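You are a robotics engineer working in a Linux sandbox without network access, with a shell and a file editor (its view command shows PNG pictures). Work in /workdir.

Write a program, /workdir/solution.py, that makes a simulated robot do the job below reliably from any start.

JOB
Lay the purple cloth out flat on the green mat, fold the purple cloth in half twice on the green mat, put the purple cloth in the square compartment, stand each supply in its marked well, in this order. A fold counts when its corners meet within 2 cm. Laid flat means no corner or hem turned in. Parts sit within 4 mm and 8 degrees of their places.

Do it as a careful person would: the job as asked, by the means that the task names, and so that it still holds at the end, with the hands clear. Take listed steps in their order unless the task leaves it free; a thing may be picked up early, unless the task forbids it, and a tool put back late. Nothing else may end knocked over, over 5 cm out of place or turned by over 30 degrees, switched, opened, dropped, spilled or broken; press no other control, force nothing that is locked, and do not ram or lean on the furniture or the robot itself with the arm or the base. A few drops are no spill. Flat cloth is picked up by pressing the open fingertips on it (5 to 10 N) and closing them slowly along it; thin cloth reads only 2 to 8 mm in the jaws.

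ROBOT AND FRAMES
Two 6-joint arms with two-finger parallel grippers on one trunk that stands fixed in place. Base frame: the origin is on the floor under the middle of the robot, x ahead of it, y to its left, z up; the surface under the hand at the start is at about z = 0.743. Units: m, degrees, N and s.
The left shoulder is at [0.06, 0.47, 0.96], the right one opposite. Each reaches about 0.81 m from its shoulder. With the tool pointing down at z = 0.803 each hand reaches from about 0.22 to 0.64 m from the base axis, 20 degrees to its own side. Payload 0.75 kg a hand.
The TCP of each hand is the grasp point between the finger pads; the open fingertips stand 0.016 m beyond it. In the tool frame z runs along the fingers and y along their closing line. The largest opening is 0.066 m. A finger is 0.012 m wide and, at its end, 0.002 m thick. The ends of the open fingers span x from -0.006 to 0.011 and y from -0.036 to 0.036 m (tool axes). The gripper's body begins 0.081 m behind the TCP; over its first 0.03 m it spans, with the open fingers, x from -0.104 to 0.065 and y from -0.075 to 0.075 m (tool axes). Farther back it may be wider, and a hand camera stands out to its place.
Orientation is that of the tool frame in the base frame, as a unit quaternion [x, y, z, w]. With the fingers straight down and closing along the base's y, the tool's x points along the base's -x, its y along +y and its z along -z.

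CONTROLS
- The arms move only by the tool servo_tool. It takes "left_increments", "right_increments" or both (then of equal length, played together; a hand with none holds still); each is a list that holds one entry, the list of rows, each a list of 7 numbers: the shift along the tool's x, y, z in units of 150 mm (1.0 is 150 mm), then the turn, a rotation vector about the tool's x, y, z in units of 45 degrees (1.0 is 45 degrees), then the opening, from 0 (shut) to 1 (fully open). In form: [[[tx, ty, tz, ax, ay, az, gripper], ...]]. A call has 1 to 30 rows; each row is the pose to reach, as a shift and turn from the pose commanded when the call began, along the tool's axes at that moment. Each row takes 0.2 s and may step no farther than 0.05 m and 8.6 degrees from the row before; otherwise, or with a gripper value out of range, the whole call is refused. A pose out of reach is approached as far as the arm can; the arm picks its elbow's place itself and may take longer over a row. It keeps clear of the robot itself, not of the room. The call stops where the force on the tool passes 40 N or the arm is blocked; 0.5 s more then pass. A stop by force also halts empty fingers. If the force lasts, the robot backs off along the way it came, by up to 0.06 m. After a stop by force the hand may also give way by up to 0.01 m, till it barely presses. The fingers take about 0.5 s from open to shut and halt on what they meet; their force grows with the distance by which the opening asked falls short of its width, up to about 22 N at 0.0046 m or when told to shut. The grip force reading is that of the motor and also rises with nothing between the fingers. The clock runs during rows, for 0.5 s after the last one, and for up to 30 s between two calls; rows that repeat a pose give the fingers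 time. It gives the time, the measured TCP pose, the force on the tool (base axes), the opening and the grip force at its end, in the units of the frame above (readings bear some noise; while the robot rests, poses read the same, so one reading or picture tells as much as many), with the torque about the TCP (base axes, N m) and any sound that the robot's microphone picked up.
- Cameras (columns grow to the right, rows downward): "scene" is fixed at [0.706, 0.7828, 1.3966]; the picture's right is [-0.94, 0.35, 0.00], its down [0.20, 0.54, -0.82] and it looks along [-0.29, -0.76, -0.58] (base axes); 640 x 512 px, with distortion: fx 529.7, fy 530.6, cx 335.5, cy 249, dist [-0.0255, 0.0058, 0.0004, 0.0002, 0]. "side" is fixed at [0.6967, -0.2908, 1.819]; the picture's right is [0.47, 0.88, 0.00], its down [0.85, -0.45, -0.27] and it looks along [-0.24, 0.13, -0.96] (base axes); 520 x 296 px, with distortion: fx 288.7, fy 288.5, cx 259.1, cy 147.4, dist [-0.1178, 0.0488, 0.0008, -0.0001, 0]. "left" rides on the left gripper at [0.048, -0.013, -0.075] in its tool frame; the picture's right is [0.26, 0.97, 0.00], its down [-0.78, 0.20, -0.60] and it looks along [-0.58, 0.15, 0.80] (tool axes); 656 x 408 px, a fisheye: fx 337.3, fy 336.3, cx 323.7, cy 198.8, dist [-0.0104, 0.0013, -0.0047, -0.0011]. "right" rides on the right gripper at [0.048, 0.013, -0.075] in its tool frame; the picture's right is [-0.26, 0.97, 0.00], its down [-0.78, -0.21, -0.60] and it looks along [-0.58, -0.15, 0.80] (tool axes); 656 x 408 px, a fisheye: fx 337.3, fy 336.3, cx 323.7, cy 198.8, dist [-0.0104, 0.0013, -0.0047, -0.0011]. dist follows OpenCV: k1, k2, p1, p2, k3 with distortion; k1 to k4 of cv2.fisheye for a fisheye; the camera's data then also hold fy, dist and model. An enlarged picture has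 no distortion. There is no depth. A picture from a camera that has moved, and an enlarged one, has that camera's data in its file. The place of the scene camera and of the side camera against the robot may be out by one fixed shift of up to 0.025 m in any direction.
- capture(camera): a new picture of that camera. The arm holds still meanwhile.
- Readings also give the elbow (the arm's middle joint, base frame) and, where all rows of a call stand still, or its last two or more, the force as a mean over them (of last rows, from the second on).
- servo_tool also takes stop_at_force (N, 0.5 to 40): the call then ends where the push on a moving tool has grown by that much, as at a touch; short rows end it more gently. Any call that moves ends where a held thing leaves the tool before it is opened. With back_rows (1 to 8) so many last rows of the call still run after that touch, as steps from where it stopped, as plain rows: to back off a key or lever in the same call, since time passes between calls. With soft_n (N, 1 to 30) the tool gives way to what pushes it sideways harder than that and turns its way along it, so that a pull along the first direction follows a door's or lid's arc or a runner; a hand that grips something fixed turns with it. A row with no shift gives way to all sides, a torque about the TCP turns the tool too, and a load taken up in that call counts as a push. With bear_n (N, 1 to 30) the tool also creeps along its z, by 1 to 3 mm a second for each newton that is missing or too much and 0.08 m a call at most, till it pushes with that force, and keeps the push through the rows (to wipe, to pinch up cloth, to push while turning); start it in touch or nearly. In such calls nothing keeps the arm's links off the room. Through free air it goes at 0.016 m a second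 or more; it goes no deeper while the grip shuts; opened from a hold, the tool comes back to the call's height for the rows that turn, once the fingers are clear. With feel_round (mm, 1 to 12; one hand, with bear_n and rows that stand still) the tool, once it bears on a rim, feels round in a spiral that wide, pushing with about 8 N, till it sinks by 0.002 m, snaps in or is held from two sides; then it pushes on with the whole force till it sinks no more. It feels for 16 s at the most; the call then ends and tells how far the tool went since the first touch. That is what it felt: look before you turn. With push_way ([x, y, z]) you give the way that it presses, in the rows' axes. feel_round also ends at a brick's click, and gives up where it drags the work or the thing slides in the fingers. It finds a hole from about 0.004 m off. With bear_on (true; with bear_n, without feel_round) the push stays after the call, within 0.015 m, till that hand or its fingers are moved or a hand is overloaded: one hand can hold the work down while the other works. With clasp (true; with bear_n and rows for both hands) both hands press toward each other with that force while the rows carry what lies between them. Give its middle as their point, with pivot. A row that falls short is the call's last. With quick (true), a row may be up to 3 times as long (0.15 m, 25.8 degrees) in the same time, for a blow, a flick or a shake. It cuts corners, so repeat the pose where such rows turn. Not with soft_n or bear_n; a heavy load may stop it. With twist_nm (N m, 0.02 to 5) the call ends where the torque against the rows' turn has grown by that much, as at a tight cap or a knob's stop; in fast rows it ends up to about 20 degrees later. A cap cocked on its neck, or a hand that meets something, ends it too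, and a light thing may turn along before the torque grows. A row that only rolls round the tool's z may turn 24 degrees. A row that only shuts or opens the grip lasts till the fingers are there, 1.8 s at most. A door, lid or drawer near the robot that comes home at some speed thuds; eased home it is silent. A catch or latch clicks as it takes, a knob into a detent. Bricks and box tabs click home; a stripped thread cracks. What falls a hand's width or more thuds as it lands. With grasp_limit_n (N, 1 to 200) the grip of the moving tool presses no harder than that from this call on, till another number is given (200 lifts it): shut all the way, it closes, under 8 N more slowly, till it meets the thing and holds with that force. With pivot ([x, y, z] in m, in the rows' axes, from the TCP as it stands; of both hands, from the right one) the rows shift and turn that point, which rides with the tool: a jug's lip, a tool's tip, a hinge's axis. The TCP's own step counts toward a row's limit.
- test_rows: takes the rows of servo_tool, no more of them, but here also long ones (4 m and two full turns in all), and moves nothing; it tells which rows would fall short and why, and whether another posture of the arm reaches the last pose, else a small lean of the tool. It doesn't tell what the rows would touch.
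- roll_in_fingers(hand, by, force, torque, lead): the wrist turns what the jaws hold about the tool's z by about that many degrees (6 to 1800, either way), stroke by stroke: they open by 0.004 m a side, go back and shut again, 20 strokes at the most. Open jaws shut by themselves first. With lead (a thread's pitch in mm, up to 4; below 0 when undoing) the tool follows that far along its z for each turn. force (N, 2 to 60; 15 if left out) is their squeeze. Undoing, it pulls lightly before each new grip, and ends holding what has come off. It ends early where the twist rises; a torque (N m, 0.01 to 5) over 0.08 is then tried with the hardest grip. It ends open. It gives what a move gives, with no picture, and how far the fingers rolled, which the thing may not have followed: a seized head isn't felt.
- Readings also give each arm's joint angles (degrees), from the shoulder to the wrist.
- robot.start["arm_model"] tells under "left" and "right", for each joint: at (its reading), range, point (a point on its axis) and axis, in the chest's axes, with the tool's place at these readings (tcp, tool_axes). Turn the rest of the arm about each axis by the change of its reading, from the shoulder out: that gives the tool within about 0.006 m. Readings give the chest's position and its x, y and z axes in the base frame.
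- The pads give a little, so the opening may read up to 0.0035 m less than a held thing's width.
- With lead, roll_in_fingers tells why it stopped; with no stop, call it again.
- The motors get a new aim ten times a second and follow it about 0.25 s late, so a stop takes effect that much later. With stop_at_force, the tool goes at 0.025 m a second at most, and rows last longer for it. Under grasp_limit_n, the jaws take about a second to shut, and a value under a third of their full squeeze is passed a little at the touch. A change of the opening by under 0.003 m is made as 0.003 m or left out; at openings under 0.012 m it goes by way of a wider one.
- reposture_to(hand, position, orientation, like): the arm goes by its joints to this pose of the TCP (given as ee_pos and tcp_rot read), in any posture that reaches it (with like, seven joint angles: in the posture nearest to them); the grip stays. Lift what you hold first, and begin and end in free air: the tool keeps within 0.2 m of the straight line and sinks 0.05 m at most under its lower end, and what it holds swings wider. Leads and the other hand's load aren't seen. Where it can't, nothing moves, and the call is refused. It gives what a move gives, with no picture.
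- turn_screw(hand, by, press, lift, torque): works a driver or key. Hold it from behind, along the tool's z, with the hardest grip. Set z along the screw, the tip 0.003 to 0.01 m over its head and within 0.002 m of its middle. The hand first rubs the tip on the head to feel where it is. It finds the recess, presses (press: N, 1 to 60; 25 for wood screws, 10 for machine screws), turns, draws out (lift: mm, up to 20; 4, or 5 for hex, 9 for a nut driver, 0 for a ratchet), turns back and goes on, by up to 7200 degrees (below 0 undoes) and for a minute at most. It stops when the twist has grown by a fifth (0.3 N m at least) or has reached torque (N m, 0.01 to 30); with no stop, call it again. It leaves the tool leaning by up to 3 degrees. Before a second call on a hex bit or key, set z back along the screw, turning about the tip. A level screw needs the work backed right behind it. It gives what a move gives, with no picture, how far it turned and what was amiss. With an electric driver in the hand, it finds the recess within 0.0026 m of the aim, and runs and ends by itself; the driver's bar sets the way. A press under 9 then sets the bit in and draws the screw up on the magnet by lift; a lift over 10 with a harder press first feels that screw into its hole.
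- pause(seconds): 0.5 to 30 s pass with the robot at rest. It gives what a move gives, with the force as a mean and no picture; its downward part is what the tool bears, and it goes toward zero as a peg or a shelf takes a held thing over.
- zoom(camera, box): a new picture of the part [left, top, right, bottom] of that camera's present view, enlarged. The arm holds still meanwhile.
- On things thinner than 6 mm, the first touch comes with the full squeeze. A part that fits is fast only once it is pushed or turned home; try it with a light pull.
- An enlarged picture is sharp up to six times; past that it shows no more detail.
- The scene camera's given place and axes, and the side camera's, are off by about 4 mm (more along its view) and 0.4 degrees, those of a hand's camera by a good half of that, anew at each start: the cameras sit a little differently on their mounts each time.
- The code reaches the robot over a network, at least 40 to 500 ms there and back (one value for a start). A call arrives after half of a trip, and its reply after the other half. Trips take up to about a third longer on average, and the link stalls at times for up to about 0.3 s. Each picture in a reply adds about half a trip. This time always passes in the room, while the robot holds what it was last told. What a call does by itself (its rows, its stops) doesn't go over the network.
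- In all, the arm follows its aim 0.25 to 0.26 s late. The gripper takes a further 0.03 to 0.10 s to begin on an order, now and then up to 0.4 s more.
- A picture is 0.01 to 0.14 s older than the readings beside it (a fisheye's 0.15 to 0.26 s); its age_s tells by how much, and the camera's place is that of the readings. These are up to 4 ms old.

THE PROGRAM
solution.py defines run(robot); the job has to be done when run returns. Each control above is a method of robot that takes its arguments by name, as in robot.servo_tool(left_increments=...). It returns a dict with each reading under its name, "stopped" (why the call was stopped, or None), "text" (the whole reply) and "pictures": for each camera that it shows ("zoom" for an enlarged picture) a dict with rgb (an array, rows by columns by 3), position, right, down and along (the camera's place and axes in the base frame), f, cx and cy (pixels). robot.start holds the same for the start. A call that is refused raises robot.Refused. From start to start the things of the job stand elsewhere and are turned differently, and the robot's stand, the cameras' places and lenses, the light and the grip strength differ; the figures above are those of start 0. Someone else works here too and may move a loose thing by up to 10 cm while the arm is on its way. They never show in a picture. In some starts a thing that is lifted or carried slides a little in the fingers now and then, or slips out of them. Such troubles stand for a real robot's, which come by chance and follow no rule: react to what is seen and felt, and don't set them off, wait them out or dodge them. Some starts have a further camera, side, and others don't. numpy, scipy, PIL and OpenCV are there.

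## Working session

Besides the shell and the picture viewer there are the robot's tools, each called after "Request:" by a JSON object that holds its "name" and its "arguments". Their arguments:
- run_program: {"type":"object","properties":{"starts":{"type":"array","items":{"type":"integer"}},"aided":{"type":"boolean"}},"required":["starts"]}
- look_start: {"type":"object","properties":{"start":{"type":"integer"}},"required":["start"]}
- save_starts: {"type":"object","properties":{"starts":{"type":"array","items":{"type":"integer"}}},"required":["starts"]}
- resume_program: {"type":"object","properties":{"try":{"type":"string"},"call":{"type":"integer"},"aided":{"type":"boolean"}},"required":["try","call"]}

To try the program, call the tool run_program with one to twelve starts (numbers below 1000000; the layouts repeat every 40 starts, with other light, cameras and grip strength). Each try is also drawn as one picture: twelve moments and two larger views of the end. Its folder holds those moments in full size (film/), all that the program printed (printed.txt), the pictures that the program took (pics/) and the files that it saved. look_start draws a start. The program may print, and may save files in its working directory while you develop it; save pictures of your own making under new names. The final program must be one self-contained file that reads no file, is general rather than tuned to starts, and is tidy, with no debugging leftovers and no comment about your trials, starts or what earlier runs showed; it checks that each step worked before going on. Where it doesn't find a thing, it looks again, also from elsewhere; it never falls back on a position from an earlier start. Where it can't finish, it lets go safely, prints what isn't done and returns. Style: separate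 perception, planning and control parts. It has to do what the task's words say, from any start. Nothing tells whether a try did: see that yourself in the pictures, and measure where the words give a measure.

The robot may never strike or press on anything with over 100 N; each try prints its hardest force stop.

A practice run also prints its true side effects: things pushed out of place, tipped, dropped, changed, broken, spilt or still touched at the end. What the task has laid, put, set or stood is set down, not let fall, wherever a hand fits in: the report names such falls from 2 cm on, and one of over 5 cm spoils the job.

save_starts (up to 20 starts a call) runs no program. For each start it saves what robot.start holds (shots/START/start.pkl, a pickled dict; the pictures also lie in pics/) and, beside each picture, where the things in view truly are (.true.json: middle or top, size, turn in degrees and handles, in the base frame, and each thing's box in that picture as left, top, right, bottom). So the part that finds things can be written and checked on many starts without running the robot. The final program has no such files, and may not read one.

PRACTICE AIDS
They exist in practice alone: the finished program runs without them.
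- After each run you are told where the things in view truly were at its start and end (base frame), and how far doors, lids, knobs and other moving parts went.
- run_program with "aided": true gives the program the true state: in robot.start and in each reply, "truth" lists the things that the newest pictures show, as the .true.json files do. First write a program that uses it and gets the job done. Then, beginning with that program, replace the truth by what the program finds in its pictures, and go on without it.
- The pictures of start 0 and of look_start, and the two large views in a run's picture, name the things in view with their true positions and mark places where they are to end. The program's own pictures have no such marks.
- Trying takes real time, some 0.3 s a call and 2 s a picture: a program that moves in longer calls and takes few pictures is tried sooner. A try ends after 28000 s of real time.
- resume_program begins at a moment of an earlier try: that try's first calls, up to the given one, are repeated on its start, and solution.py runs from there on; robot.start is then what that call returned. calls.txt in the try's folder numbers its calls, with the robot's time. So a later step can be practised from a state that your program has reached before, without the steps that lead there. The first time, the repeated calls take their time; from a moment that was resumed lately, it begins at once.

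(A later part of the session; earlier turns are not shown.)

```bash
cd /workdir/dev; cat src/60_rig.py; cat harness.py; cat build.sh; cat res.sh lg.sh
```

```text
# ======================================================================================
# Control: motion and cameras
# ======================================================================================

ROW_SHIFT = 0.049
ROW_TURN = math.radians(8.4)
CALL_ROWS = 30
EMPTY_GAP = 0.0007
LARGEST_SHORTFALL = 0.07
JOINT_FRICTION = np.radians([0.15, 0.0, 0.5, 0.25, 0.3, 0.3])
FRICTION_PER_METRE = np.radians([0.0, 2.6, 0.0, 0.0, 0.0, 0.0])
JOINT_DROOP = np.radians([0.0, 0.45, 0.0, 0.0, 0.0, 0.0])
DROOP_PER_METRE = np.radians([0.0, -2.7, 0.0, 0.0, 0.0, 0.0])
JOINT_STIFFNESS = np.array([150.0, 500.0, 420.0, 40.0, 80.0, 40.0])
USUAL_POSTURE = [0.0, 0.0, 0.0, 90.0, 0.0, 80.0, 0.0]


class Rig:
    """Moves the fingertips to true poses in the table frame and takes corrected pictures.

    The table frame is the base frame, turned about the mat's middle to lie square with the mat.
    """

    def __init__(self, robot):
        self.robot = robot
        self.state = robot.start
        self.fixed = [c for c in ("scene", "side") if c in robot.start["pictures"]]
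        self.gain = {}
        self.camera_fix = {c: np.eye(4) for c in self.fixed}
        self.opening = {h: float(np.clip(self.state[h + "_opening"], 0, FULL_OPENING)) for h in HANDS}
        self.droop = {h: JOINT_DROOP.copy() for h in HANDS}
        self.adrift = set()
        self.set_frame(np.eye(4))
        self.command = {h: self.base_reading(h) for h in HANDS}

    def set_frame(self, frame):
        self.frame = frame
        start = self.robot.start
        chest = frame @ pose(start["chest position"], np.array(start["chest axes"]).T)
        self.arms = {h: Arm(start["arm_model"][h], chest) for h in HANDS}

    # ---- readings

    def base_reading(self, hand):
        return pose(self.state[hand + "_ee_pos"], Rotation.from_quat(self.state[hand + "_tcp_rot"]).as_matrix())

    def reading(self, hand):
        return self.frame @ self.base_reading(hand)

    def tips(self, hand):
        return self.arms[hand].tips_at(self.reading(hand))

    def place(self, hand):
        return self.tips(hand)[:3, 3]

    def gap(self, hand):
        return self.state[hand + "_opening"]

    def force(self, hand):
        return self.frame[:3, :3] @ self.state.get(hand + "_mean force", self.state[hand + "_force"])

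    # ---- motion

    def pause(self, seconds=0.5):
        self.state = self.robot.pause(seconds=seconds)

    def commands_for(self, hand, path, rest):
        """Base-frame commands that lead the joints by their friction and droop along a fingertip path."""
        arm, before, commands = self.arms[hand], self.reading(hand), []
        for tips in path:
            aim = arm.reading_for(tips)
            jacobian, lever = arm.jacobian(aim), length((aim[:3, 3] - arm.shoulder)[:2])
            friction = JOINT_FRICTION + FRICTION_PER_METRE * lever
            droop = self.droop[hand] + DROOP_PER_METRE * lever
            travel = np.linalg.lstsq(jacobian, twist_between(before, aim), rcond=0.01)[0]
            commands.append(nudge(jacobian @ (friction * np.tanh(2 * travel / friction) + droop), aim[:3, 3]) @ aim)
            before = aim
        if rest:
            commands += [commands[-1], nudge(jacobian @ droop, before[:3, 3]) @ before]
        return [np.linalg.inv(self.frame) @ c for c in commands]

    def split(self, rows):
        """Rows of (command, opening) by hand, divided so that each step is within the limits."""
        steps, before = [], self.command
        for row in rows:
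            moves = {h: twist_between(before[h], command) for h, (command, _) in row.items()}
            parts = int(max(max(length(m[:3]) / ROW_SHIFT, length(m[3:]) / ROW_TURN) for m in moves.values())) + 1
            steps += [{h: (nudge(moves[h] * part / parts, before[h][:3, 3]) @ before[h], row[h][1]) for h in row}
                      for part in range(1, parts + 1)]
            before = {h: row[h][0] for h in row}
        return steps

    def send(self, commands, opening, **options):
        """Play base-frame commands with an opening or one a row, for all or by hand. Slips do not end them."""
        if not isinstance(opening, dict):
            opening = {} if opening is None else dict.fromkeys(commands, opening)
        widths = {h: np.atleast_1d(opening.get(h, self.opening[h])) for h in commands}
        rows = [{h: (command, widths[h][min(k, len(widths[h]) - 1)]) for h, command in zip(commands, row)}
                for k, row in enumerate(zip(*commands.values()))]
        rows, stalls = self.split(rows), 0
        while rows:
            increments, count = {}, len(rows)
            for h in commands:
                origin, listed = np.linalg.inv(self.command[h]), []
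                for row in rows[:CALL_ROWS]:
                    self.command[h], self.opening[h] = row[h]
                    step = origin @ self.command[h]
                    listed.append([*(step[:3, 3] / 0.15), *(np.degrees(turn_vector(step[:3, :3])) / 45),
                                   np.clip(self.opening[h] / FULL_OPENING, 0, 1)])
                increments[h + "_increments"] = [np.array(listed).tolist()]
            self.state = self.robot.servo_tool(**increments, **options)
            rows = self.split(rows[self.rows_played(commands):])
            stalls += len(rows) >= count
            if stalls > 2:
                raise Setback("an arm cannot go on")

    def rows_played(self, hands):
        """How many rows of the last call are done with; raises Setback if the arms met an obstacle."""
        text = self.state["text"]
        ended = re.search(r"(?:stopped in|as far as the arm can:) row (\d+)", text)
        if not ended and not self.state["stopped"]:
            return CALL_ROWS
        self.command.update({h: self.base_reading(h) for h in hands})
        self.adrift.update(hands)
        if self.state["stopped"]:
            if not ended or "held thing left" not in text:
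                raise Setback("an arm met an obstacle")
            return max(int(ended.group(1)) - 1, 1)
        if max(map(float, re.findall(r"short by ([\d.]+) m", text)), default=0.0) > LARGEST_SHORTFALL:
            raise Setback("a place is out of reach")
        return int(ended.group(1))

    def reposture(self, hand, tips):
        """Go by the joints to a pose in free air; after that the commanded pose is known exactly."""
        command = self.commands_for(hand, [tips], True)[-1]
        try:
            self.state = self.robot.reposture_to(hand=hand, position=command[:3, 3].tolist(), like=USUAL_POSTURE,
                                                 orientation=Rotation.from_matrix(command[:3, :3]).as_quat().tolist())
        except self.robot.Refused:
            return
        self.command[hand] = self.base_reading(hand) if self.state["stopped"] else command
        self.adrift.discard(hand)

    def follow(self, paths, opening=None, rest=False, **options):
        """Play fingertip paths of equal length, one pose a row. With `rest` the arms end without drift."""
        self.send({h: self.commands_for(h, path, rest) for h, path in paths.items()}, opening, **options)

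    def route(self, stops, pace=0.045):
        """Paths through each hand's list of poses, the hands passing their n-th poses together."""
        paths = {h: [self.tips(h)] for h in stops}
        for leg in zip(*stops.values()):
            moves = [twist_between(paths[h][-1], t) for h, t in zip(stops, leg)]
            count = int(max(max(length(m[:3]) / pace, length(m[3:]) / (0.92 * ROW_TURN)) for m in moves)) + 1
            for h, t in zip(stops, leg):
                paths[h] += self.arms[h].straight_way(paths[h][-1], t, count)
        return {h: path[1:] for h, path in paths.items()}

    def go(self, stops, opening=None, pace=0.045, rest=False, **options):
        """Move through free air; coming to rest also teaches how far the joints droop."""
        self.follow(self.route(stops, pace), opening, rest, **options)
        if rest and not self.state["stopped"] and "out of reach" not in self.state["text"]:
            for h, poses in stops.items():
                self.droop[h] += 0.7 * np.clip(self.joint_error(h, poses[-1]), -0.04, 0.04)

    def joint_error(self, hand, tips):
        aim = self.arms[hand].reading_for(tips)
        return np.linalg.lstsq(self.arms[hand].jacobian(aim), twist_between(self.reading(hand), aim), rcond=0.01)[0]

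    def settle(self, goals, tolerance, tries=3):
        """Correct the hands' poses until their fingertips are within the tolerance."""
        for _ in range(tries):
            if all(length(self.place(h) - t[:3, 3]) < tolerance for h, t in goals.items()):
                break
            self.go({h: [t] for h, t in goals.items()}, rest=True)

    def work(self, twists, opening=None, **options):
        """Play twists about the fingertips from the present commands, one a row, as for pressing or gripping."""
        back = np.linalg.inv(self.frame)
        self.send({h: [back @ nudge(twist, self.place(h)) @ self.frame @ self.command[h] for twist in rows]
                   for h, rows in twists.items()}, opening, **options)

    def push(self, shifts, opening=None, **options):
        """Play a shift, or one a row, from the present commands."""
        self.work({h: np.pad(np.atleast_2d(rows), ((0, 0), (0, 3))) for h, rows in shifts.items()}, opening, **options)

    def grip(self, hands, opening, **options):
        self.push({h: np.zeros((np.size(opening), 3)) for h in hands}, opening, **options)

    def lead(self, hand, tips):
        """The twist about the fingertips by which the command now lies beyond the one that rests at this pose."""
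        resting = self.frame @ self.commands_for(hand, [tips], True)[-1]
        return twist_between(tips, self.frame @ self.command[hand] @ np.linalg.inv(resting) @ tips)

    def give(self, hand, force):
        """The twist of the command that makes the soft joints press down so much harder at the fingertips."""
        jacobian = self.arms[hand].jacobian(self.reading(hand))
        return jacobian @ (-jacobian[2] * force / JOINT_STIFFNESS)

    # ---- pictures

    def develop(self, camera, picture):
        view = View(picture, self.frame)
        fix = self.camera_fix[camera] if camera in self.fixed else self.arms[camera].correction(self.reading(camera))
        view.pose = fix @ view.nominal
        if self.gain.get(camera) is None:
            self.gain[camera] = colour_gain(view)
        if self.gain[camera] is not None:
            view.rgb = view.rgb * self.gain[camera]
        return view

    def first_view(self, camera):
        return self.develop(camera, self.robot.start["pictures"][camera])

    def look(self, camera):
        return self.develop(camera, self.robot.capture(camera=camera)["pictures"][camera])

    def look_at(self, camera, points):
        """A fixed camera's picture, enlarged to the part that holds the points."""
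        whole = self.first_view(camera)
        pixels = whole.project(points)
        low = np.clip(pixels.min(0), 0, whole.size - 40)
        high = np.clip(pixels.max(0), low + 40, whole.size)
        box = [int(v) for v in (*low, *high)]
        return self.develop(camera, self.robot.zoom(camera=camera, box=box)["pictures"]["zoom"])


def holding(rig, hands):
    return all(rig.opening[h] == 0.0 and rig.gap(h) > EMPTY_GAP for h in hands)


def parking_pose(rig, hand):
    arm = rig.arms[hand]
    return pose(at_height(arm.shoulder + 0.30 * heading(8 * SIDE[hand]), MAT_Z + 0.26), tool_axes())


def park(rig, hands=HANDS):
    """Raise the hands and swing them out of the fixed cameras' view of the mat."""
    stops = {}
    for h in hands:
        raised = at_height(rig.place(h), max(rig.place(h)[2], MAT_Z + 0.13))
        yaw, lean = yaw_and_lean(rig.tips(h)[:3, :3])
        stops[h] = [rig.arms[h].reaching(raised, yaw, length(lean)), parking_pose(rig, h)]
    if stops:
        with contextlib.suppress(Setback):
            rig.go(stops)
    for h in rig.adrift.intersection(hands):
        rig.reposture(h, parking_pose(rig, h))


def recover(rig, mat, why):
    """After a setback: set down on the mat whatever the hands still hold, let go and park them."""
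    print(f"Setback: {why}.")
    setback(why)  #D
    full = [h for h in HANDS if holding(rig, [h])]
    for h in set(HANDS).difference(full):
        park(rig, [h])
    if full:
        stops = {}
        for h in full:
            here, yaw = rig.place(h), yaw_and_lean(rig.tips(h)[:3, :3])[0]
            there = mat + [-0.05, 0.1 * SIDE[h], 0.03]
            if (np.abs(here - mat)[:2] < MAT_HALF - 0.03).all():
                there[:2] = here[:2]
            high = max(here[2], MAT_Z + 0.09)
            stops[h] = [rig.arms[h].reaching(p, yaw) for p in (at_height(here, high), at_height(there, high), there)]
        holds = [reachable(rig.arms, dict(zip(full, poses))) for poses in zip(*stops.values())]
        rig.go({h: [hold[h] for hold in holds] for h in full}, pace=0.03)
        rig.grip(full, max(rig.gap(h) for h in full) + 0.02)
        park(rig, full)


# ---------------- development harness (not part of the final program)
import os, pickle, time, traceback
np.set_printoptions(suppress=True, precision=4, linewidth=200)
_T0 = time.time()
def say(*a):
    with open("log.txt", "a") as f: print("[#%d %.0fs r%.0f]" % (SPY.n, SPY.time, time.time() - _T0), *a, file=f)
class Spy:
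    def __init__(self, robot):
        self.robot = robot; self.start = dict(robot.start); self.Refused = robot.Refused; self.n = 0; self.time = 0; self.truth = {}; self.entries = []; self.mat = None
        self.note("start", {}, robot.start)
    def note(self, name, kw, r):
        for t in r.get("truth", []): self.truth[t["name"]] = t
        self.time = r.get("time", self.time)
        self.entries.append((self.n, name, kw, {k: v for k, v in r.items() if k != "pictures"}))
    def __getattr__(self, name):
        def call(**kw):
            if time.time() - _T0 > globals().get("DEADLINE", 2400): raise TimeoutError("practice time limit")
            r = getattr(self.robot, name)(**kw); self.n += 1; self.note(name, kw, r)
            extra = [l for l in r["text"].split("\n") if l and not l.startswith(("time", "left_", "right_", "chest", "stops so", "taken")) and "joints allow" not in l and " times;" not in l]
            if extra: say("REPLY", name, extra)
            return r
        return call
_develop = Rig.develop
def _keep(self, camera, picture):
    view = _develop(self, camera, picture)
    if not any(picture is p for p in self.robot.start["pictures"].values()):
        os.makedirs("v", exist_ok=True); view.tag = "%03d_%s" % (SPY.n, camera)
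        pickle.dump(dict(picture=picture, pose=view.pose, gain=self.gain[camera], truth=dict(SPY.truth), frame=self.frame, mat=getattr(SPY, "mat", None), tips={h: self.tips(h) for h in HANDS}, gap={h: self.gap(h) for h in HANDS}), open("v/%s.pkl" % view.tag, "wb"))
    return view
Rig.develop = _keep
def start_number():
    import re; return int(re.findall(r"start(\d+)", os.getcwd())[-1])
def checkpoint(rig, name, **extra):
    d = {k: v for k, v in rig.__dict__.items() if k not in ("robot", "arms", "state")}
    pickle.dump(dict(rig=d, arms={h: a.__dict__ for h, a in rig.arms.items()}, state={k: v for k, v in rig.state.items() if k != "pictures"}, start=SPY.start, n=SPY.n, mat=SPY.mat, truth=SPY.truth, extra=extra), open("ck_%s.pkl" % name, "wb"))
    say("CHECKPOINT", name)
def restore(path):
    c = pickle.load(open(path, "rb")); SPY.start = c["start"]; SPY.n = c["n"]; SPY.mat = c["mat"]; SPY.truth = {**c["truth"], **SPY.truth}
    rig = Rig(SPY); rig.__dict__.update(c["rig"]); rig.state = c["state"]
    for h in HANDS: rig.arms[h].__dict__.update(c["arms"][h])
    return rig, c["mat"], c["extra"]
def true(points):
    return np.array(points) - np.array(SPY.truth["green mat"]["top"]) + SPY.mat
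def true_corners():
    return true(SPY.truth["purple cloth"]["own_corners"])
def report(tag):
    if "purple cloth" in SPY.truth: say(tag, "open", SPY.truth["purple cloth"]["lies_open"], "corners(mm, mat)", ((true_corners() - SPY.mat) * 1000).round().astype(int).tolist())
_main = globals().get("run")
def run(robot):
    global SPY
    SPY = Spy(robot)
    try: (globals().get("experiment") or _main)(SPY)
    except Exception: say(traceback.format_exc()); print(traceback.format_exc().strip().split("\n")[-1][:200])
    finally: say("END"); pickle.dump(SPY.entries, open("log.pkl", "wb"))
def err(rig, goals):
    return {h[0]: ((rig.place(h) - t[:3, 3]) * 1000).round(1).tolist() for h, t in goals.items()}
_sil = Silhouette.__init__
def _sil_keep(self, views, *a, **k):
    _sil(self, views, *a, **k); self.views = views
Silhouette.__init__ = _sil_keep
def draw(shape, hold, name, marks=()):
    g = Grid(shape.grid.xy.mean((0, 1)), min(0.25, shape.grid.xy.shape[0] * shape.grid.step / 2), 0.001); v = max(shape.views, key=lambda v: -v.pose[2, 2])
    im = np.ascontiguousarray(np.clip(v.from_above(v.rgb, at_height(g.xy, MAT_Z + 0.002)) * 1.2, 0, 255).astype(np.uint8)[..., ::-1])
    P = lambda p: tuple(int(round(x)) for x in g.cell(p))
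    if shape.found:
        for p in shape.outline[::2]: cv2.circle(im, P(p), 0, (255, 255, 255))
    for h, t in hold.items(): cv2.line(im, P(t[:3, 3] - t[:3, 1] * 0.016), P(t[:3, 3] + t[:3, 1] * 0.016), (0, 255, 255) if h == "left" else (255, 255, 0), 3)
    for p in marks: cv2.drawMarker(im, P(p), (0, 255, 0), 0, 8)
    if "purple cloth" in SPY.truth:
        for k, c in enumerate(true_corners()): cv2.circle(im, P(c), 4, (0, 0, 255) if k % 2 else (0, 160, 255), 2)
    cv2.imwrite("d_%03d_%s.png" % (SPY.n, name), im)
def snapshot(rig, mat, name):
    report(name)
    v = rig.look_at("scene", np.vstack([at_height(box_corners(mat, 0.2), MAT_Z), [rig.place(h) for h in HANDS]]))
    cv2.imwrite("d_%03d_%s.png" % (SPY.n, name), np.clip(v.rgb[..., ::-1] * 1.2, 0, 255).astype(np.uint8))
def resume():
    import glob
    for f in sorted(glob.glob("/workdir/runs/*/log.pkl"), reverse=True):
        cks = glob.glob(f[:-7] + "ck_*.pkl")
        if not cks or "start%d/" % start_number() not in f and "start%d_" % start_number() not in f: continue
        for n, _, _, r in pickle.load(open(f, "rb")):
            if "left_ee_pos" in r and abs(r["time"] - SPY.start["time"]) < 2.0 and length(np.array(r["left_ee_pos"]) - SPY.start["left_ee_pos"]) < 0.002:
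                say("RESUME", f); now = SPY.start; rig, mat, _ = restore(cks[0]); rig.state = now; SPY.n = 0
                for h in HANDS: rig.opening[h] = float(np.clip(now[h + "_opening"], 0, 0.066)); rig.reposture(h, parking_pose(rig, h))
                checkpoint(rig, "resumed"); return rig, mat
    raise Exception("no checkpoint for %s in %s" % (SPY.start["time"], os.getcwd()))
def keep(view, name):
    cv2.imwrite("d_%03d_%s.png" % (SPY.n, name), np.clip(view.rgb[..., ::-1] * 1.3, 0, 255).astype(np.uint8))
def closeup(rig, p, name, half=0.05, camera="scene"):
    keep(rig.look_at(camera, np.asarray(p) + np.array(list(itertools.product((-half, half), repeat=3)))), name)
def mm(v): return (np.asarray(v) * 1000).round().astype(int).tolist()
#!/bin/bash
# build.sh [experiment.py] : development build with harness;  build.sh final : plain program
cd /workdir/dev
python3 - "$@" <<'P'
import sys,glob
s="\n\n\n".join(open(f).read().strip("\n") for f in sorted(glob.glob('src/*.py')))+"\n"
open('lib.py','w').write(s+"\ndef say(*a): print(*a)\ndef report(*a): pass\n")
if sys.argv[1:]==['final']:
    s="".join(l for l in s.splitlines(True) if not l.rstrip().endswith('#D'))
else:
    s+=open('harness.py').read()+"".join(open(f).read() for f in sys.argv[1:])
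compile(s,'solution.py','exec'); open('../solution.py','w').write(s)
P
#!/bin/bash
# res.sh RUN REGEX [width]
for d in $(ls -d /workdir/runs/$1_start* | sort -V); do grep -E "$2" $d/log.txt | sed -E "s/^\[#([0-9]+) [^]]*\] (RES )?/${d##*start}:\1 /; s/, /,/g; s/ +/ /g"; done | cut -c1-${3:-170}
#!/bin/bash
# lg.sh RUN START FROM TO
awk -v a=$3 -v b=$4 '{n=substr($1,3)+0} n>=a && n<=b' /workdir/runs/$1_start$2*/log.txt 2>/dev/null >/dev/null
awk -v a=$3 -v b=$4 '{n=substr($1,3)+0} n>=a && n<=b' $(ls -d /workdir/runs/$1_start$2 /workdir/runs/$1_start$2_* 2>/dev/null | head -1)/log.txt | sed -E 's/ r[0-9]+\]/]/; s/\(the readings are from after the stop\)//; s/; the commanded pose is now the measured one//; s/the force on the tool passed its limit at/F/; s/REPLY servo_tool//; s/corners\(mm, mat\)//' | cut -c1-${5:-170}
```

```bash
cd /workdir/dev; ./res.sh 045 "smoothed|after |shear" 175 | sed -E 's/corners\(mm,mat\).*//' | head -150
```

```text
321:42 0 after trail: area 0.51 open 0.5 
321:60 1 after hem: area 0.94 open 0.9 
321:78 2 after hem: area 0.97 open 0.93 
321:97 3 after hem+: area 0.96 open 0.94 
321:113 smoothed 0 [[5,4,9,19],[3,2,9,5]] [339,334,323,314] open 0.95 16 [1,1,5,6] shear 23 28
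321:131 4 after hem+: area 0.98 open 0.94 
321:162 smoothed 0 [[18,7,2,4],[6,2,3,7]] [330,337,336,318] open 0.96 14 [1,6,3,1] shear -11 -22
321:178 5 after hem+: area 1.00 open 0.97 
321:192 smoothed 0 [[7,2,4,28],[2,2,15,14]] [338,335,330,324] open 0.96 17 [-2,1,1,6] shear 14 29
321:208 6 after hem+: area 1.00 open 0.97 
321:227 7 after skew: area 0.54 open 0.53 
321:245 8 after hem: area 1.00 open 0.96 
321:263 smoothed 0 [[22,6,2,6],[7,3,3,4]] [330,337,338,318] open 0.97 20 [20,1,2,1] shear -18 -35
322:43 0 after trail: area 0.41 open 0.41 
322:60 1 after skew: area 0.62 open 0.6 
322:79 2 after hem: area 1.03 open 0.98 
322:85 smoothed 0 [[2,3,5,5],[2,2,2,2]] [334,331,334,336] open 0.99 12 [1,12,7,1] shear 8 9
322:96 shear 4 8 [[1,5,4,5],[2,2,2,2]] [335,334,337,337]
322:144 0 after trail: area 0.34 open 0.33 
322:159 1 after trail: area 0.34 open 0.33 
322:172 2 after trail: area 0.37 open 0.36 
322:187 3 after trail: area 0.30 open 0.38 
322:203 4 after trail: area 0.30 open 0.38 
322:218 5 after trail: area 0.42 open 0.42 
322:232 6 after trail: area 0.36 open 0.36 
324:42 0 after trail: area 0.40 open 0.39 
324:62 1 after skew: area 0.56 open 0.55 
324:82 2 after hem: area 0.78 open 0.75 
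324:98 3 after hem: area 0.78 open 0.75 
324:119 4 after skew: area 0.63 open 0.62 
324:135 5 after trail: area 0.26 open 0.27 
324:155 6 after skew: area 0.45 open 0.45 
324:173 7 after hem: area 0.49 open 0.48 
324:190 8 after skew: area 0.48 open 0.47 
324:206 9 after hem: area 1.00 open 0.96 
324:230 smoothed 0 [[7,1,9,16],[2,2,4,12]] [329,333,325,325] open 0.95 15 [15,1,1,1] shear -10 -4
324:238 smoothed 1 [[7,2,6,15],[2,2,3,12]] [331,336,332,331] open 0.97 15 [15,1,1,1] shear -3 3
325:44 0 after trail: area 0.38 open 0.37 
325:61 1 after skew: area 0.41 open 0.4 
325:80 2 after hem: area 0.96 open 0.93 
325:92 smoothed 0 [[4,7,8,6],[3,3,5,2]] [319,341,335,314] open 0.95 21 [11,9,1,1] shear -3 7
325:100 smoothed 1 [[2,7,4,4],[2,2,3,2]] [333,337,334,330] open 1.0 14 [1,9,1,1] shear 2 7
325:199 0 after trail: area 0.26 open 0.26 
325:213 1 after trail: area 0.23 open 0.22 
327:42 0 after trail: area 0.41 open 0.41 
327:59 1 after trail: area 0.42 open 0.41 
327:79 2 after hem: area 0.92 open 0.87 
327:86 smoothed 0 [[4,9,5,5],[23,3,5,3]] [331,278,333,309] open 0.87 16 [16,1,5,1] shear 25 39
327:96 smoothed 1 [[4,12,4,3],[18,2,2,3]] [332,289,336,311] open 0.89 17 [16,1,3,1] shear 18 27
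327:113 3 after hem+: area 1.02 open 0.98 
327:128 smoothed 0 [[4,5,5,6],[2,4,4,2]] [337,329,332,332] open 0.98 11 [10,5,7,1] shear 10 10
327:140 shear 5 8 [[3,4,5,5],[2,4,3,2]] [336,332,336,332]
327:150 shear 3 5 [[2,2,5,5],[2,2,3,2]] [335,336,338,333]
327:208 0 after trail: area 0.30 open 0.3 
327:221 1 after trail: area 0.51 open 0.5 
327:227 REPLY servo_tool ['stopped in row 6 (left hand): the force on the tool passed its limit at 40 N (the readings are from after the stop); the commanded pose is now the m
327:233 2 after trail: area 0.52 open 0.5 
327:255 3 after skew: area 0.40 open 0.39 
329:44 0 after trail: area 0.42 open 0.4 
329:63 1 after skew: area 0.53 open 0.52 
329:79 2 after hem: area 0.86 open 0.83 
329:98 3 after hem+: area 1.02 open 0.99 
329:114 smoothed 0 [[3,5,5,3],[2,3,2,3]] [333,330,334,331] open 0.98 9 [3,1,1,1] shear 7 8
329:125 shear 3 4 [[4,4,5,4],[2,2,2,2]] [336,334,335,334]
329:149 0 after trail: area 0.55 open 0.53 
329:169 1 after hem: area 0.56 open 0.55 
329:191 2 after skew: area 0.58 open 0.56 
329:208 3 after hem: area 0.90 open 0.87 
329:228 smoothed 0 [[14,5,6,9],[4,3,4,3]] [312,312,338,331] open 0.93 12 [4,11,1,6] shear 0 -21
329:238 smoothed 1 [[12,1,4,4],[4,2,2,2]] [332,332,333,332] open 0.97 11 [5,10,1,6] shear -5 -16
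329:247 smoothed 2 [[4,1,4,4],[3,2,2,3]] [331,331,334,333] open 0.97 10 [5,10,1,6] shear -5 -10
329:259 shear -1 -7 [[4,1,4,3],[2,2,2,2]] [333,331,335,337]
331:45 0 after trail: area 0.40 open 0.4 
331:62 1 after skew: area 0.39 open 0.38 
331:82 2 after hem: area 0.97 open 0.93 
331:98 smoothed 0 [[4,2,11,3],[4,4,4,2]] [323,336,327,293] open 0.92 12 [-23,-1,1,1] shear -5 4
331:107 smoothed 1 [[1,0,5,2],[5,3,2,2]] [330,339,335,330] open 0.98 8 [1,1,1,1] shear 8 6
331:119 shear 1 2 [[1,3,4,3],[5,3,3,2]] [334,340,336,330]
331:179 0 after trail: area 0.25 open 0.26 
331:193 1 after trail: area 0.33 open 0.32 
331:216 2 after hem: area 0.59 open 0.56 
332:42 0 after trail: area 0.37 open 0.36 
332:57 1 after trail: area 0.37 open 0.36 
332:71 2 after trail: area 0.40 open 0.39 
332:86 3 after hem: area 0.89 open 0.85 
332:112 smoothed 0 [[0,5,6,53],[5,4,29,29]] [329,336,329,318] open 0.93 14 [2,6,1,1] shear -1 71
332:127 4 after hem+: area 0.99 open 0.94 
332:153 5 after hem+: area 0.97 open 0.93 
332:179 6 after hem+: area 0.87 open 0.83 
332:197 7 after hem+: area 1.02 open 0.97 
332:212 smoothed 0 [[7,5,4,3],[3,4,4,2]] [336,333,330,330] open 0.96 11 [1,3,1,1] shear -4 -7
332:219 smoothed 1 [[3,3,2,3],[2,4,2,2]] [336,333,335,338] open 0.98 9 [1,4,1,1] shear -1 -2
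332:246 0 after trail: area 0.57 open 0.55 
332:262 1 after hem: area 0.58 open 0.56 
334:44 0 after trail: area 0.40 open 0.39 
334:57 1 after trail: area 0.49 open 0.48 
334:78 2 after hem: area 0.84 open 0.8 
334:95 3 after hem+: area 0.84 open 0.82 
334:109 4 after hem+: area 1.02 open 0.98 
334:126 smoothed 0 [[4,3,5,5],[2,2,4,2]] [337,329,330,335] open 0.98 12 [4,1,8,12] shear 8 9
334:136 shear 2 4 [[3,3,4,6],[2,3,5,2]] [338,333,335,339]
334:155 5 after hem+: area 1.04 open 0.99 
334:164 smoothed 0 [[2,6,8,2],[2,3,2,2]] [339,335,330,335] open 0.99 12 [1,1,12,1] shear -4 -8
334:171 smoothed 1 [[2,5,8,3],[2,2,2,2]] [338,334,334,338] open 0.99 12 [1,1,12,1] shear -3 -7
334:197 0 after trail: area 0.53 open 0.52 
334:222 1 after hem: area 0.56 open 0.53 
334:241 2 after skew: area 0.89 open 0.85 
336:43 0 after trail: area 0.52 open 0.5 
336:57 1 after trail: area 0.47 open 0.46 
336:72 2 after trail: area 0.38 open 0.37 
336:86 3 after trail: area 0.36 open 0.35 
336:100 4 after trail: area 0.26 open 0.27 
336:120 5 after skew: area 0.41 open 0.4 
336:140 6 after hem: area 0.69 open 0.66 
336:162 7 after hem: area 0.79 open 0.76 
336:178 8 after hem: area 0.92 open 0.88 
336:208 smoothed 0 [[1,7,9,5],[8,6,5,5]] [311,332,337,310] open 0.92 20 [11,1,4,3] shear 7 9
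336:219 smoothed 1 [[3,2,6,4],[6,2,3,2]] [330,339,333,328] open 0.98 18 [11,1,4,3] shear 1 2
337:43 0 after trail: area 0.37 open 0.36 
337:59 1 after trail: area 0.37 open 0.36 
337:73 2 after trail: area 0.38 open 0.37 
337:91 3 after skew: area 0.70 open 0.68 
337:107 4 after trail: area 0.33 open 0.33 
337:126 5 after skew: area 0.50 open 0.49 
337:144 6 after hem: area 1.01 open 0.97 
337:160 smoothed 0 [[3,3,4,7],[3,4,3,3]] [333,329,335,327] open 0.97 18 [4,13,6,18] shear 18 24
337:171 shear 7 19 [[2,3,2,8],[3,2,2,2]] [334,334,336,331]
337:181 shear 5 16 [[1,4,3,9],[3,2,2,2]] [335,335,336,333]
337:228 0 after trail: area 0.27 open 0.26 
337:242 1 after trail: area 0.30 open 0.29 
338:45 0 after trail: area 0.40 open 0.39 
338:64 1 after trail: area 0.40 open 0.39 
338:80 2 after skew: area 0.54 open 0.54 
338:101 3 after hem: area 0.94 open 0.91 
338:110 smoothed 0 [[6,7,5,7],[2,3,4,2]] [307,336,341,309] open 0.93 18 [9,12,1,1] shear -8 13
338:118 smoothed 1 [[2,6,3,3],[2,2,3,2]] [329,334,338,330] open 0.99 12 [3,12,1,1] shear 2 7
338:215 REPLY servo_tool ['stopped in row 2 (right hand): the force on the tool passed its limit at 42 N (the readings are from after the stop); the commanded pose is now the 
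338:242 0 after trail: area 0.27 open 0.27 
```

```bash
cd /workdir/dev; cat src/30_cloth_view.py
```

```text
# ======================================================================================
# Perception: the cloth
# ======================================================================================

CLOTH_SIDE = 0.33
OUTLINE_STEP = 0.002


def cloth_masks(view):
    """Where a picture shows the cloth, and where a dark part of the robot hides the table."""
    red, blue, bright = view.tints()
    purple = morph((blue > 0.28) & (red > -0.05) & (red < blue + 0.1), cv2.MORPH_OPEN, 1)
    petal = (bright > 95) & (blue > -0.08) & (red > -0.15) & (red < 0.45)
    leaf = (red < 0.02) & (blue < red - 0.25)
    grain = (view.eye[2] - MAT_Z) / view.focal[0]
    cloth = purple | (petal & (ndimage.distance_transform_edt(~purple) * grain < 0.010))
    cloth = morph(cloth | (leaf & morph(cloth, cv2.MORPH_CLOSE, min(0.008 / grain, 20))), cv2.MORPH_CLOSE, 2)
    red, blue, bright = view.tints(1.5)
    dark = ~cloth & (red > -0.15) & (bright < np.where(blue > -0.22, 110, 55))
    return cloth, morph(morph(dark, cv2.MORPH_OPEN, 3), cv2.MORPH_DILATE, 4)


def evenly_spaced(loop, step):
    closed = np.vstack([loop, loop[:1]])
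    run = np.append(0.0, np.cumsum(length(np.diff(closed, axis=0))))
    marks = np.arange(0.0, run[-1], step)
    return np.column_stack([np.interp(marks, run, closed[:, k]) for k in (0, 1)])


class Silhouette:
    """The cloth's shape from above, each part taken from the steepest view that shows it."""

    def __init__(self, views, centre, half, z):
        self.grid = Grid(centre, half, 0.001)
        points = at_height(self.grid.xy, z)
        vote, petals, total = np.zeros((3, *points.shape[:2]))
        for view in views:
            cloth, hidden = cloth_masks(view)
            says = view.from_above(np.where(hidden, 0.0, 2.0 * cloth - 1), points) * unit(view.eye - points)[..., 2] ** 6
            vote, total = vote + says, total + np.abs(says)
            petals += view.from_above(view.rgb[..., 1] > 0.7 * view.rgb[..., 2], points) * says.clip(0.0)
        self.petals = petals / (total + 1e-9)
        loops = outlines(morph(morph(vote > 0, cv2.MORPH_CLOSE, 4), cv2.MORPH_OPEN, 1))
        self.mask = np.zeros(vote.shape, np.uint8)
        cv2.fillPoly(self.mask, [loop.astype(np.int32) for loop in loops[:1]], 1)
        self.area = self.mask.sum() * self.grid.step ** 2
        self.found = self.area > 0.002
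        if self.found:
            self.centre = self.grid.xy[self.mask > 0].mean(0)
            loop = ndimage.gaussian_filter1d(self.grid.place(loops[0][::-1]), 1.0, axis=0, mode="wrap")
            self.outline = evenly_spaced(loop, OUTLINE_STEP)
            self.depths = (ndimage.distance_transform_edt(self.mask)
                           - ndimage.distance_transform_edt(1 - self.mask)) * self.grid.step

    def depth(self, xy):
        """How far inside the outline the points lie."""
        return sample(self.depths, self.grid.cell(np.atleast_2d(xy)))

    def entry(self, xy, inward):
        """Where a line through the point enters the cloth."""
        line = xy + np.arange(-0.04, 0.16, 0.001)[:, None] * inward
        return line[(self.depth(line) > 0).argmax()]

    def along(self, index, distance=0.0):
        """The outline's point at that distance anticlockwise from the given one."""
        return self.outline[(index + int(round(distance / OUTLINE_STEP))) % len(self.outline)]

    def angles(self, scale):
        """The inner angle at each point of the outline, in degrees."""
        every = np.arange(len(self.outline))
        ahead, behind = (self.along(every, d) - self.outline for d in (scale, -scale))
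        return np.degrees(np.arctan2((across(ahead) * behind).sum(1), (ahead * behind).sum(1))) % 360

    def tips(self):
        """Indices of the outline's pointed places."""
        angles = (self.angles(0.016) + self.angles(0.036)) / 2
        return np.flatnonzero((angles == ndimage.minimum_filter1d(angles, 21, mode="wrap")) & (angles < 150))

    def stretch(self, first, last):
        """The outline from one index anticlockwise to another."""
        return self.along(first + np.arange((last - first) % len(self.outline) + 1))

    def quadrangle(self):
        """The corners of four straight edges fitted to the outline: near left, near right, far right, far left."""
        corners = cv2.boxPoints(cv2.minAreaRect((self.outline * 1000).astype(np.float32))).astype(float) / 1000
        for _ in range(2):
            inward = across(unit(np.roll(corners, -1, 0) - corners))
            nearest = ((self.outline[:, None] - corners) * inward).sum(-1).argmin(1)
            if np.bincount(nearest, minlength=4).min() < 8:
                break
            lines = np.array([cv2.fitLine(self.outline[nearest == k] * 1000, cv2.DIST_HUBER, 1.0, 0.01, 0.001)[:, 0]
                              for k in range(4)], float)
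            normals = across(lines[:, :2])
            if np.abs((normals * inward).sum(1)).min() < 0.95:
                break
            offsets = (normals * lines[:, 2:]).sum(1) / 1000
            corners = np.array([np.linalg.solve(normals[[k - 1, k]], offsets[[k - 1, k]]) for k in range(4)])
        return np.roll(corners, -int(unit(np.roll(corners, -1, 0) - corners)[:, 1].argmin()), 0)

    def sides(self):
        corners = self.quadrangle()
        return length(np.roll(corners, -1, 0) - corners)

    def faults(self):
        """For each corner of the quadrangle and each edge after it: how far the outline strays from it."""
        corners = self.quadrangle()
        edges = [np.abs(self.depth(np.linspace(corners[k], corners[(k + 1) % 4], 40)[4:-4])).max() for k in range(4)]
        return length(self.outline[:, None] - corners).min(0), np.array(edges)

    def tip_widths(self):
        """How wide the outline is just behind its farthest point toward each corner of the quadrangle."""
        corners, widths = self.quadrangle(), []
        for outward in unit(corners - corners.mean(0)):
            reach = self.outline @ outward
            widths.append(np.ptp(self.outline[reach > reach.max() - 0.005] @ across(outward)))
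        return np.array(widths)

    def print_from(self, corner, way, low, high):
        """The cloth's print in a square from low to high, along `way` from a corner and to the left of it."""
        steps = np.arange(low, high, self.grid.step)
        places = corner + steps[None, :, None] * way + steps[:, None, None] * across(way)
        return sample(blur(self.petals, 1.5), self.grid.cell(places))

    def top_corner(self, flat):
        """Find the flat cloth's near right corner, which folding brings to the top, by the print round it.

        Gives the quadrangle from the open corner on, that corner's place, and how well the print matches.
        """
        corners, known = self.quadrangle(), flat.quadrangle()
        whole, part = (flat.print_from(known[1], unit(known[2] - known[1]), 0.004, size) for size in (0.125, 0.075))

        def match(patch, k, skew):
            way = heading(bearing(corners[(k + 1) % 4] - corners[k]) + skew)[:2]
            seen = self.print_from(corners[k], way, -0.008, 0.045 + len(patch) * self.grid.step)
            _, score, _, cell = cv2.minMaxLoc(cv2.matchTemplate(seen, patch, cv2.TM_CCOEFF_NORMED))
            return score, k, corners[k] + (np.array(cell) * self.grid.step - 0.012) @ [way, across(way)]

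        first = max(itertools.product(range(4), (-8, -4, 0, 4, 8)), key=lambda guess: match(whole, *guess)[0])[0]
        score, _, place = max((match(part, first, skew) for skew in range(-14, 15, 2)), key=lambda found: found[0])
        return np.roll(corners, -first, 0), place, score

    def agrees_with(self, view, point, reach=0.07):
        """Whether a hand's picture shows the cloth round the point where this silhouette has it."""
        places = Grid(point, reach, 0.003).xy.reshape(-1, 2)
        pixels = view.project(at_height(places, point[2] + 0.003))
        cloth, hidden = (sample(mask, pixels) > 0.5 for mask in cloth_masks(view))
        depth = self.depth(places)
        telling = view.shows(pixels) & ~hidden & (np.abs(depth) > 0.012)
        return (cloth != (depth > 0))[telling].sum() <= 0.2 * telling.sum()


def edge_offset(view, point, inward, reach=0.03):
    """How far from the point, along `inward`, a hand's picture has the cloth's edge; or None."""
    cloth, hidden = cloth_masks(view)
    steps, found = np.arange(-reach, reach, 0.0005), []
    for aside in np.linspace(-0.006, 0.006, 5):
        pixels = view.project(point + aside * np.cross(inward, UP) + steps[:, None] * inward)
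        first = (sample(cloth, pixels, 0.0) > 0.5).argmax()
        if first > 3 and sample(hidden, pixels[first - 3:first], 1.0).max() < 0.5:
            found.append(steps[first])
    return np.median(found) if found else None
```

```bash
cd /workdir/dev; for r in 044 045 046 047 048 049; do ./res.sh $r "RES seen|RES evened" 150; done; cat ed.py; sed -n 1,60p dry.py
```

```text
257:27 seen [7,1] 0.97 [172,175,167,166]
257:41 seen [7,0] 0.97 [170,175,169,166]
257:52 seen [4,2] 0.98 [169,175,169,167]
322:135 seen [40,8] 0.37 [228,231,228,231] [[64,39,68,3],[62,56,47,41]]
322:136 evened 177 [[-10,-73,17],[62,87,0],[-52,53,1],[-1,-67,5]]
325:137 seen [1,1] 0.94 [168,170,167,167] [[7,4,4,5],[2,2,4,2]]
325:138 evened 20 [[3,7,13],[-7,3,2],[-1,-1,1],[5,-9,1]]
327:190 seen [33,3] 0.96 [205,174,164,200] [[35,14,2,6],[31,3,2,15]]
327:191 evened 107 [[9,48,7],[-48,-35,2],[31,-57,1],[8,44,1]]
331:159 seen [22,2] 0.97 [175,172,165,186] [[15,3,5,6],[2,3,4,3]]
331:160 evened 29 [[10,10,4],[-12,-5,2],[-9,-11,1],[11,6,1]]
331:170 seen [-11,-5] 0.61 [178,176,165,144] [[4,8,5,3],[7,3,3,3]]
331:171 evened 33 [[-4,11,-17],[-4,-4,-39],[4,-13,-38],[4,6,-25]]
337:219 seen [1,35] 0.98 [183,164,170,169] [[8,5,7,7],[3,2,2,4]]
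337:220 evened 37 [[-5,-20,20],[-1,15,10],[-5,-4,12],[10,9,3]]
338:155 seen [-4,41] 0.83 [182,172,168,178] [[5,5,12,9],[6,4,6,2]]
338:156 evened 48 [[-10,-19,15],[-6,27,2],[-4,3,1],[20,-12,1]]
338:209 seen [19,31] 0.92 [168,161,175,188] [[5,16,23,2],[3,13,4,3]]
338:210 evened 41 [[12,-11,19],[-9,21,5],[-12,3,3],[9,-13,3]]
import re,glob
def _find(text):
    hits=[f for f in sorted(glob.glob('/workdir/dev/src/*.py')) if text in open(f).read()]
    assert len(hits)==1,(text,hits); return hits[0]
def sub(old,new):
    f=_find(old); s=open(f).read(); assert s.count(old)==1,(old,s.count(old)); open(f,'w').write(s.replace(old,new))
def fn(name,new):
    "replace a top-level function or class (new='' deletes it)"
    head=('\ndef %s('%name) if name[0].islower() else '\nclass %s'%name
    f=_find(head); s=open(f).read(); a=s.index(head)+1; m=re.search(r'\n\n\n(?=\S)',s[a:]); b=a+m.end() if m else len(s)
    open(f,'w').write((s[:a]+(new.strip('\n')+'\n\n\n' if new else '')+s[b:]).rstrip('\n')+'\n')
import sys,os,pickle,json,numpy as np
from scipy.spatial.transform import Rotation as Rot
n=int(sys.argv[1]); src=open('/workdir/solution.py').read()
class Dry:
    class Refused(Exception): pass
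    def __init__(s):
        s.start=pickle.load(open(f'/workdir/shots/{n%20}/start.pkl','rb')); s.start['truth']=json.load(open(f'/workdir/shots/{n%20}/pics/000_scene.true.json'))['things']; s.s=dict(s.start,text='')
    def servo_tool(s,**kw):
        s.s=dict(s.s)
        for h in('left','right'):
            if h+'_increments' in kw:
                r=np.array(kw[h+'_increments'][0]); assert len(r)<=30 and np.isfinite(r).all(); q=3 if kw.get('quick') else 1
                p=np.vstack([np.zeros(7),r]); assert np.linalg.norm(np.diff(p[:,:3],axis=0),axis=1).max()*.15<=.05*q
                R=Rot.from_rotvec(p[:,3:6]*45,degrees=True); assert np.degrees((R[:-1].inv()*R[1:]).magnitude()).max()<=8.6*q
                R0=Rot.from_quat(s.s[h+'_tcp_rot']); P=s.s[h+'_ee_pos']+R0.apply(p[:,:3]*.15); Z=(R0*R).apply([0,0,1])
                d=np.linalg.norm(P-.2*Z-[.06,.47 if h=='left' else -.47,.96],axis=1).max()
                if d>0.6: print('OVERREACH',h,round(d,3),'t',s.s['time'],P[-1].round(2))
                s.s[h+'_ee_pos']=list(P[-1]); s.s[h+'_tcp_rot']=list((R0*R[-1]).as_quat()); s.s[h+'_opening']=max(r[-1,6]*.066,.0035); k=len(r)
        s.s['time']+=k*.2+.6; return s.s
    def reposture_to(s,hand,position,orientation,like): s.s=dict(s.s); s.s[hand+'_ee_pos']=position; s.s[hand+'_tcp_rot']=orientation; return s.s
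    def pause(s,seconds): s.s=dict(s.s,time=s.s['time']+seconds); return s.s
    def capture(s,camera): return dict(text='',pictures={camera:dict(s.start['pictures'][camera])})
    def zoom(s,camera,box): return dict(text='',pictures={'zoom':dict(s.start['pictures'][camera])})
FAKE='''
SHAPES=[[(-.1,-.1),(.05,-.05),(.1,.1),(-.03,.06)],[(-.12,.13),(-.1,0),(.14,-.17),(.02,.1)],[(.1,.18),(-.14,.02),(.1,-.2)],[(-.15,-.15),(.15,-.15),(.15,.1),(.1,.15),(-.15,.15)],[(-.163,-.163),(.163,-.163),(.163,.163),(-.163,.163)]]
def R(c,a,b,deg): return np.array([(-a,-b),(a,-b),(a,b),(-a,b)])@turn(UP*math.radians(deg))[:2,:2].T+c
_survey=survey; WIDE=[0]*2; TURN=[0]; _tc=Silhouette.top_corner
def _top(self,flat):
    _tc(self,flat); q=np.roll(self.quadrangle(),int(round(-TURN[0]/90)),0); return q,q[0]+0.014*unit(q[3]-q[0]),0.9
Silhouette.top_corner=_top
def survey(rig,mat,*a):
    if a and np.max(a[0])>0.2 and WIDE: WIDE.pop(); return _survey(rig,mat,*a)
    if a and np.max(a[0])>0.2: mat=SPY.mat
    if a and np.max(a[0])<0.2: SHAPES[:]=[R(0,.084,.084,1)]; FOLDS[0]=9
    v=rig.look("side"); p=np.array(SHAPES.pop(0) if len(SHAPES)>1 else SHAPES[0])+(work_centre(mat)-mat)[:2]*(FOLDS[0]==0); v.rgb=np.zeros_like(v.rgb)+MAT_COLOUR.astype(np.float32)
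    cv2.fillPoly(v.rgb,[v.project(at_height(p+mat[:2],MAT_Z)).round().astype(np.int32)],(75,40,110)); SPY.robot.start['truth'][:]=[dict(t,own_corners=at_height(p[[0,1,-2,-1]]+SPY.truth['green mat']['top'][:2],MAT_Z+.05),lies_open=1) if t['name']=='purple cloth' else t for t in SPY.robot.start['truth']]; rig.pause(); return Silhouette([v],mat,0.32,MAT_Z)
FOLDS=[0]; _fold=hang_and_lay; _flat=is_flat
def is_flat(shape,slack=0): return _flat(shape,0.006) and slack>0
Silhouette.agrees_with=lambda *a:True
_slide=slide
def slide(rig,shape,goal,swing): _slide(rig,shape,goal,swing); TURN[0]+=swing; SHAPES[:]=[R(goal[:2]-SPY.mat[:2],.165 if FOLDS[0]==1 else .082,.082,1)]
def check_grip(*a): pass
def find_supply(sights,s,*a): find_supply.scores=0; return Stance(true_centre(s) if TN[s] in SPY.truth else np.array([.4,.3,.76]),UP)
def sight_supply(rig,hand,supply,near,mat): return near
_fw=fit_wells; _se=is_seated; _fs=fit_supply
def fit_wells(v,c,*a): _fw(v,c,*a); return c,1.0
def is_seated(*a): _se(*a); return np.random.rand()>0.6
def fit_supply(v,s,st,*a,**k): _fs(v,s,st,*a,**k); return st,0.9
def hang_and_lay(rig,hold,crease,*a):
    r=_fold(rig,hold,crease,*a); FOLDS[0]+=1; c=(crease-SPY.mat)[:2]-[0.066,0]
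    SHAPES[:]=[R(c,.082,.165 if FOLDS[0]==1 else .082,-2)]; return r
for _n in "gathered is_folded is_stowed".split():
    if _n in globals(): globals()[_n]=(lambda f: lambda *a,**k: [f(*a,**k),True][1])(globals()[_n])
'''
os.system(f'rm -rf /tmp/dry_start{n}'); os.makedirs(f'/tmp/dry_start{n}'); os.chdir(f'/tmp/dry_start{n}')
g={'__name__':'sol'}; exec(compile(src,'/workdir/solution.py','exec'),g); g['calibrate_arms']=lambda *a:None; exec(FAKE,g); g['run'](Dry()); os.system('tail -n %s log.txt | cut -c1-200'%(sys.argv[2] if len(sys.argv)>2 else 6))
```

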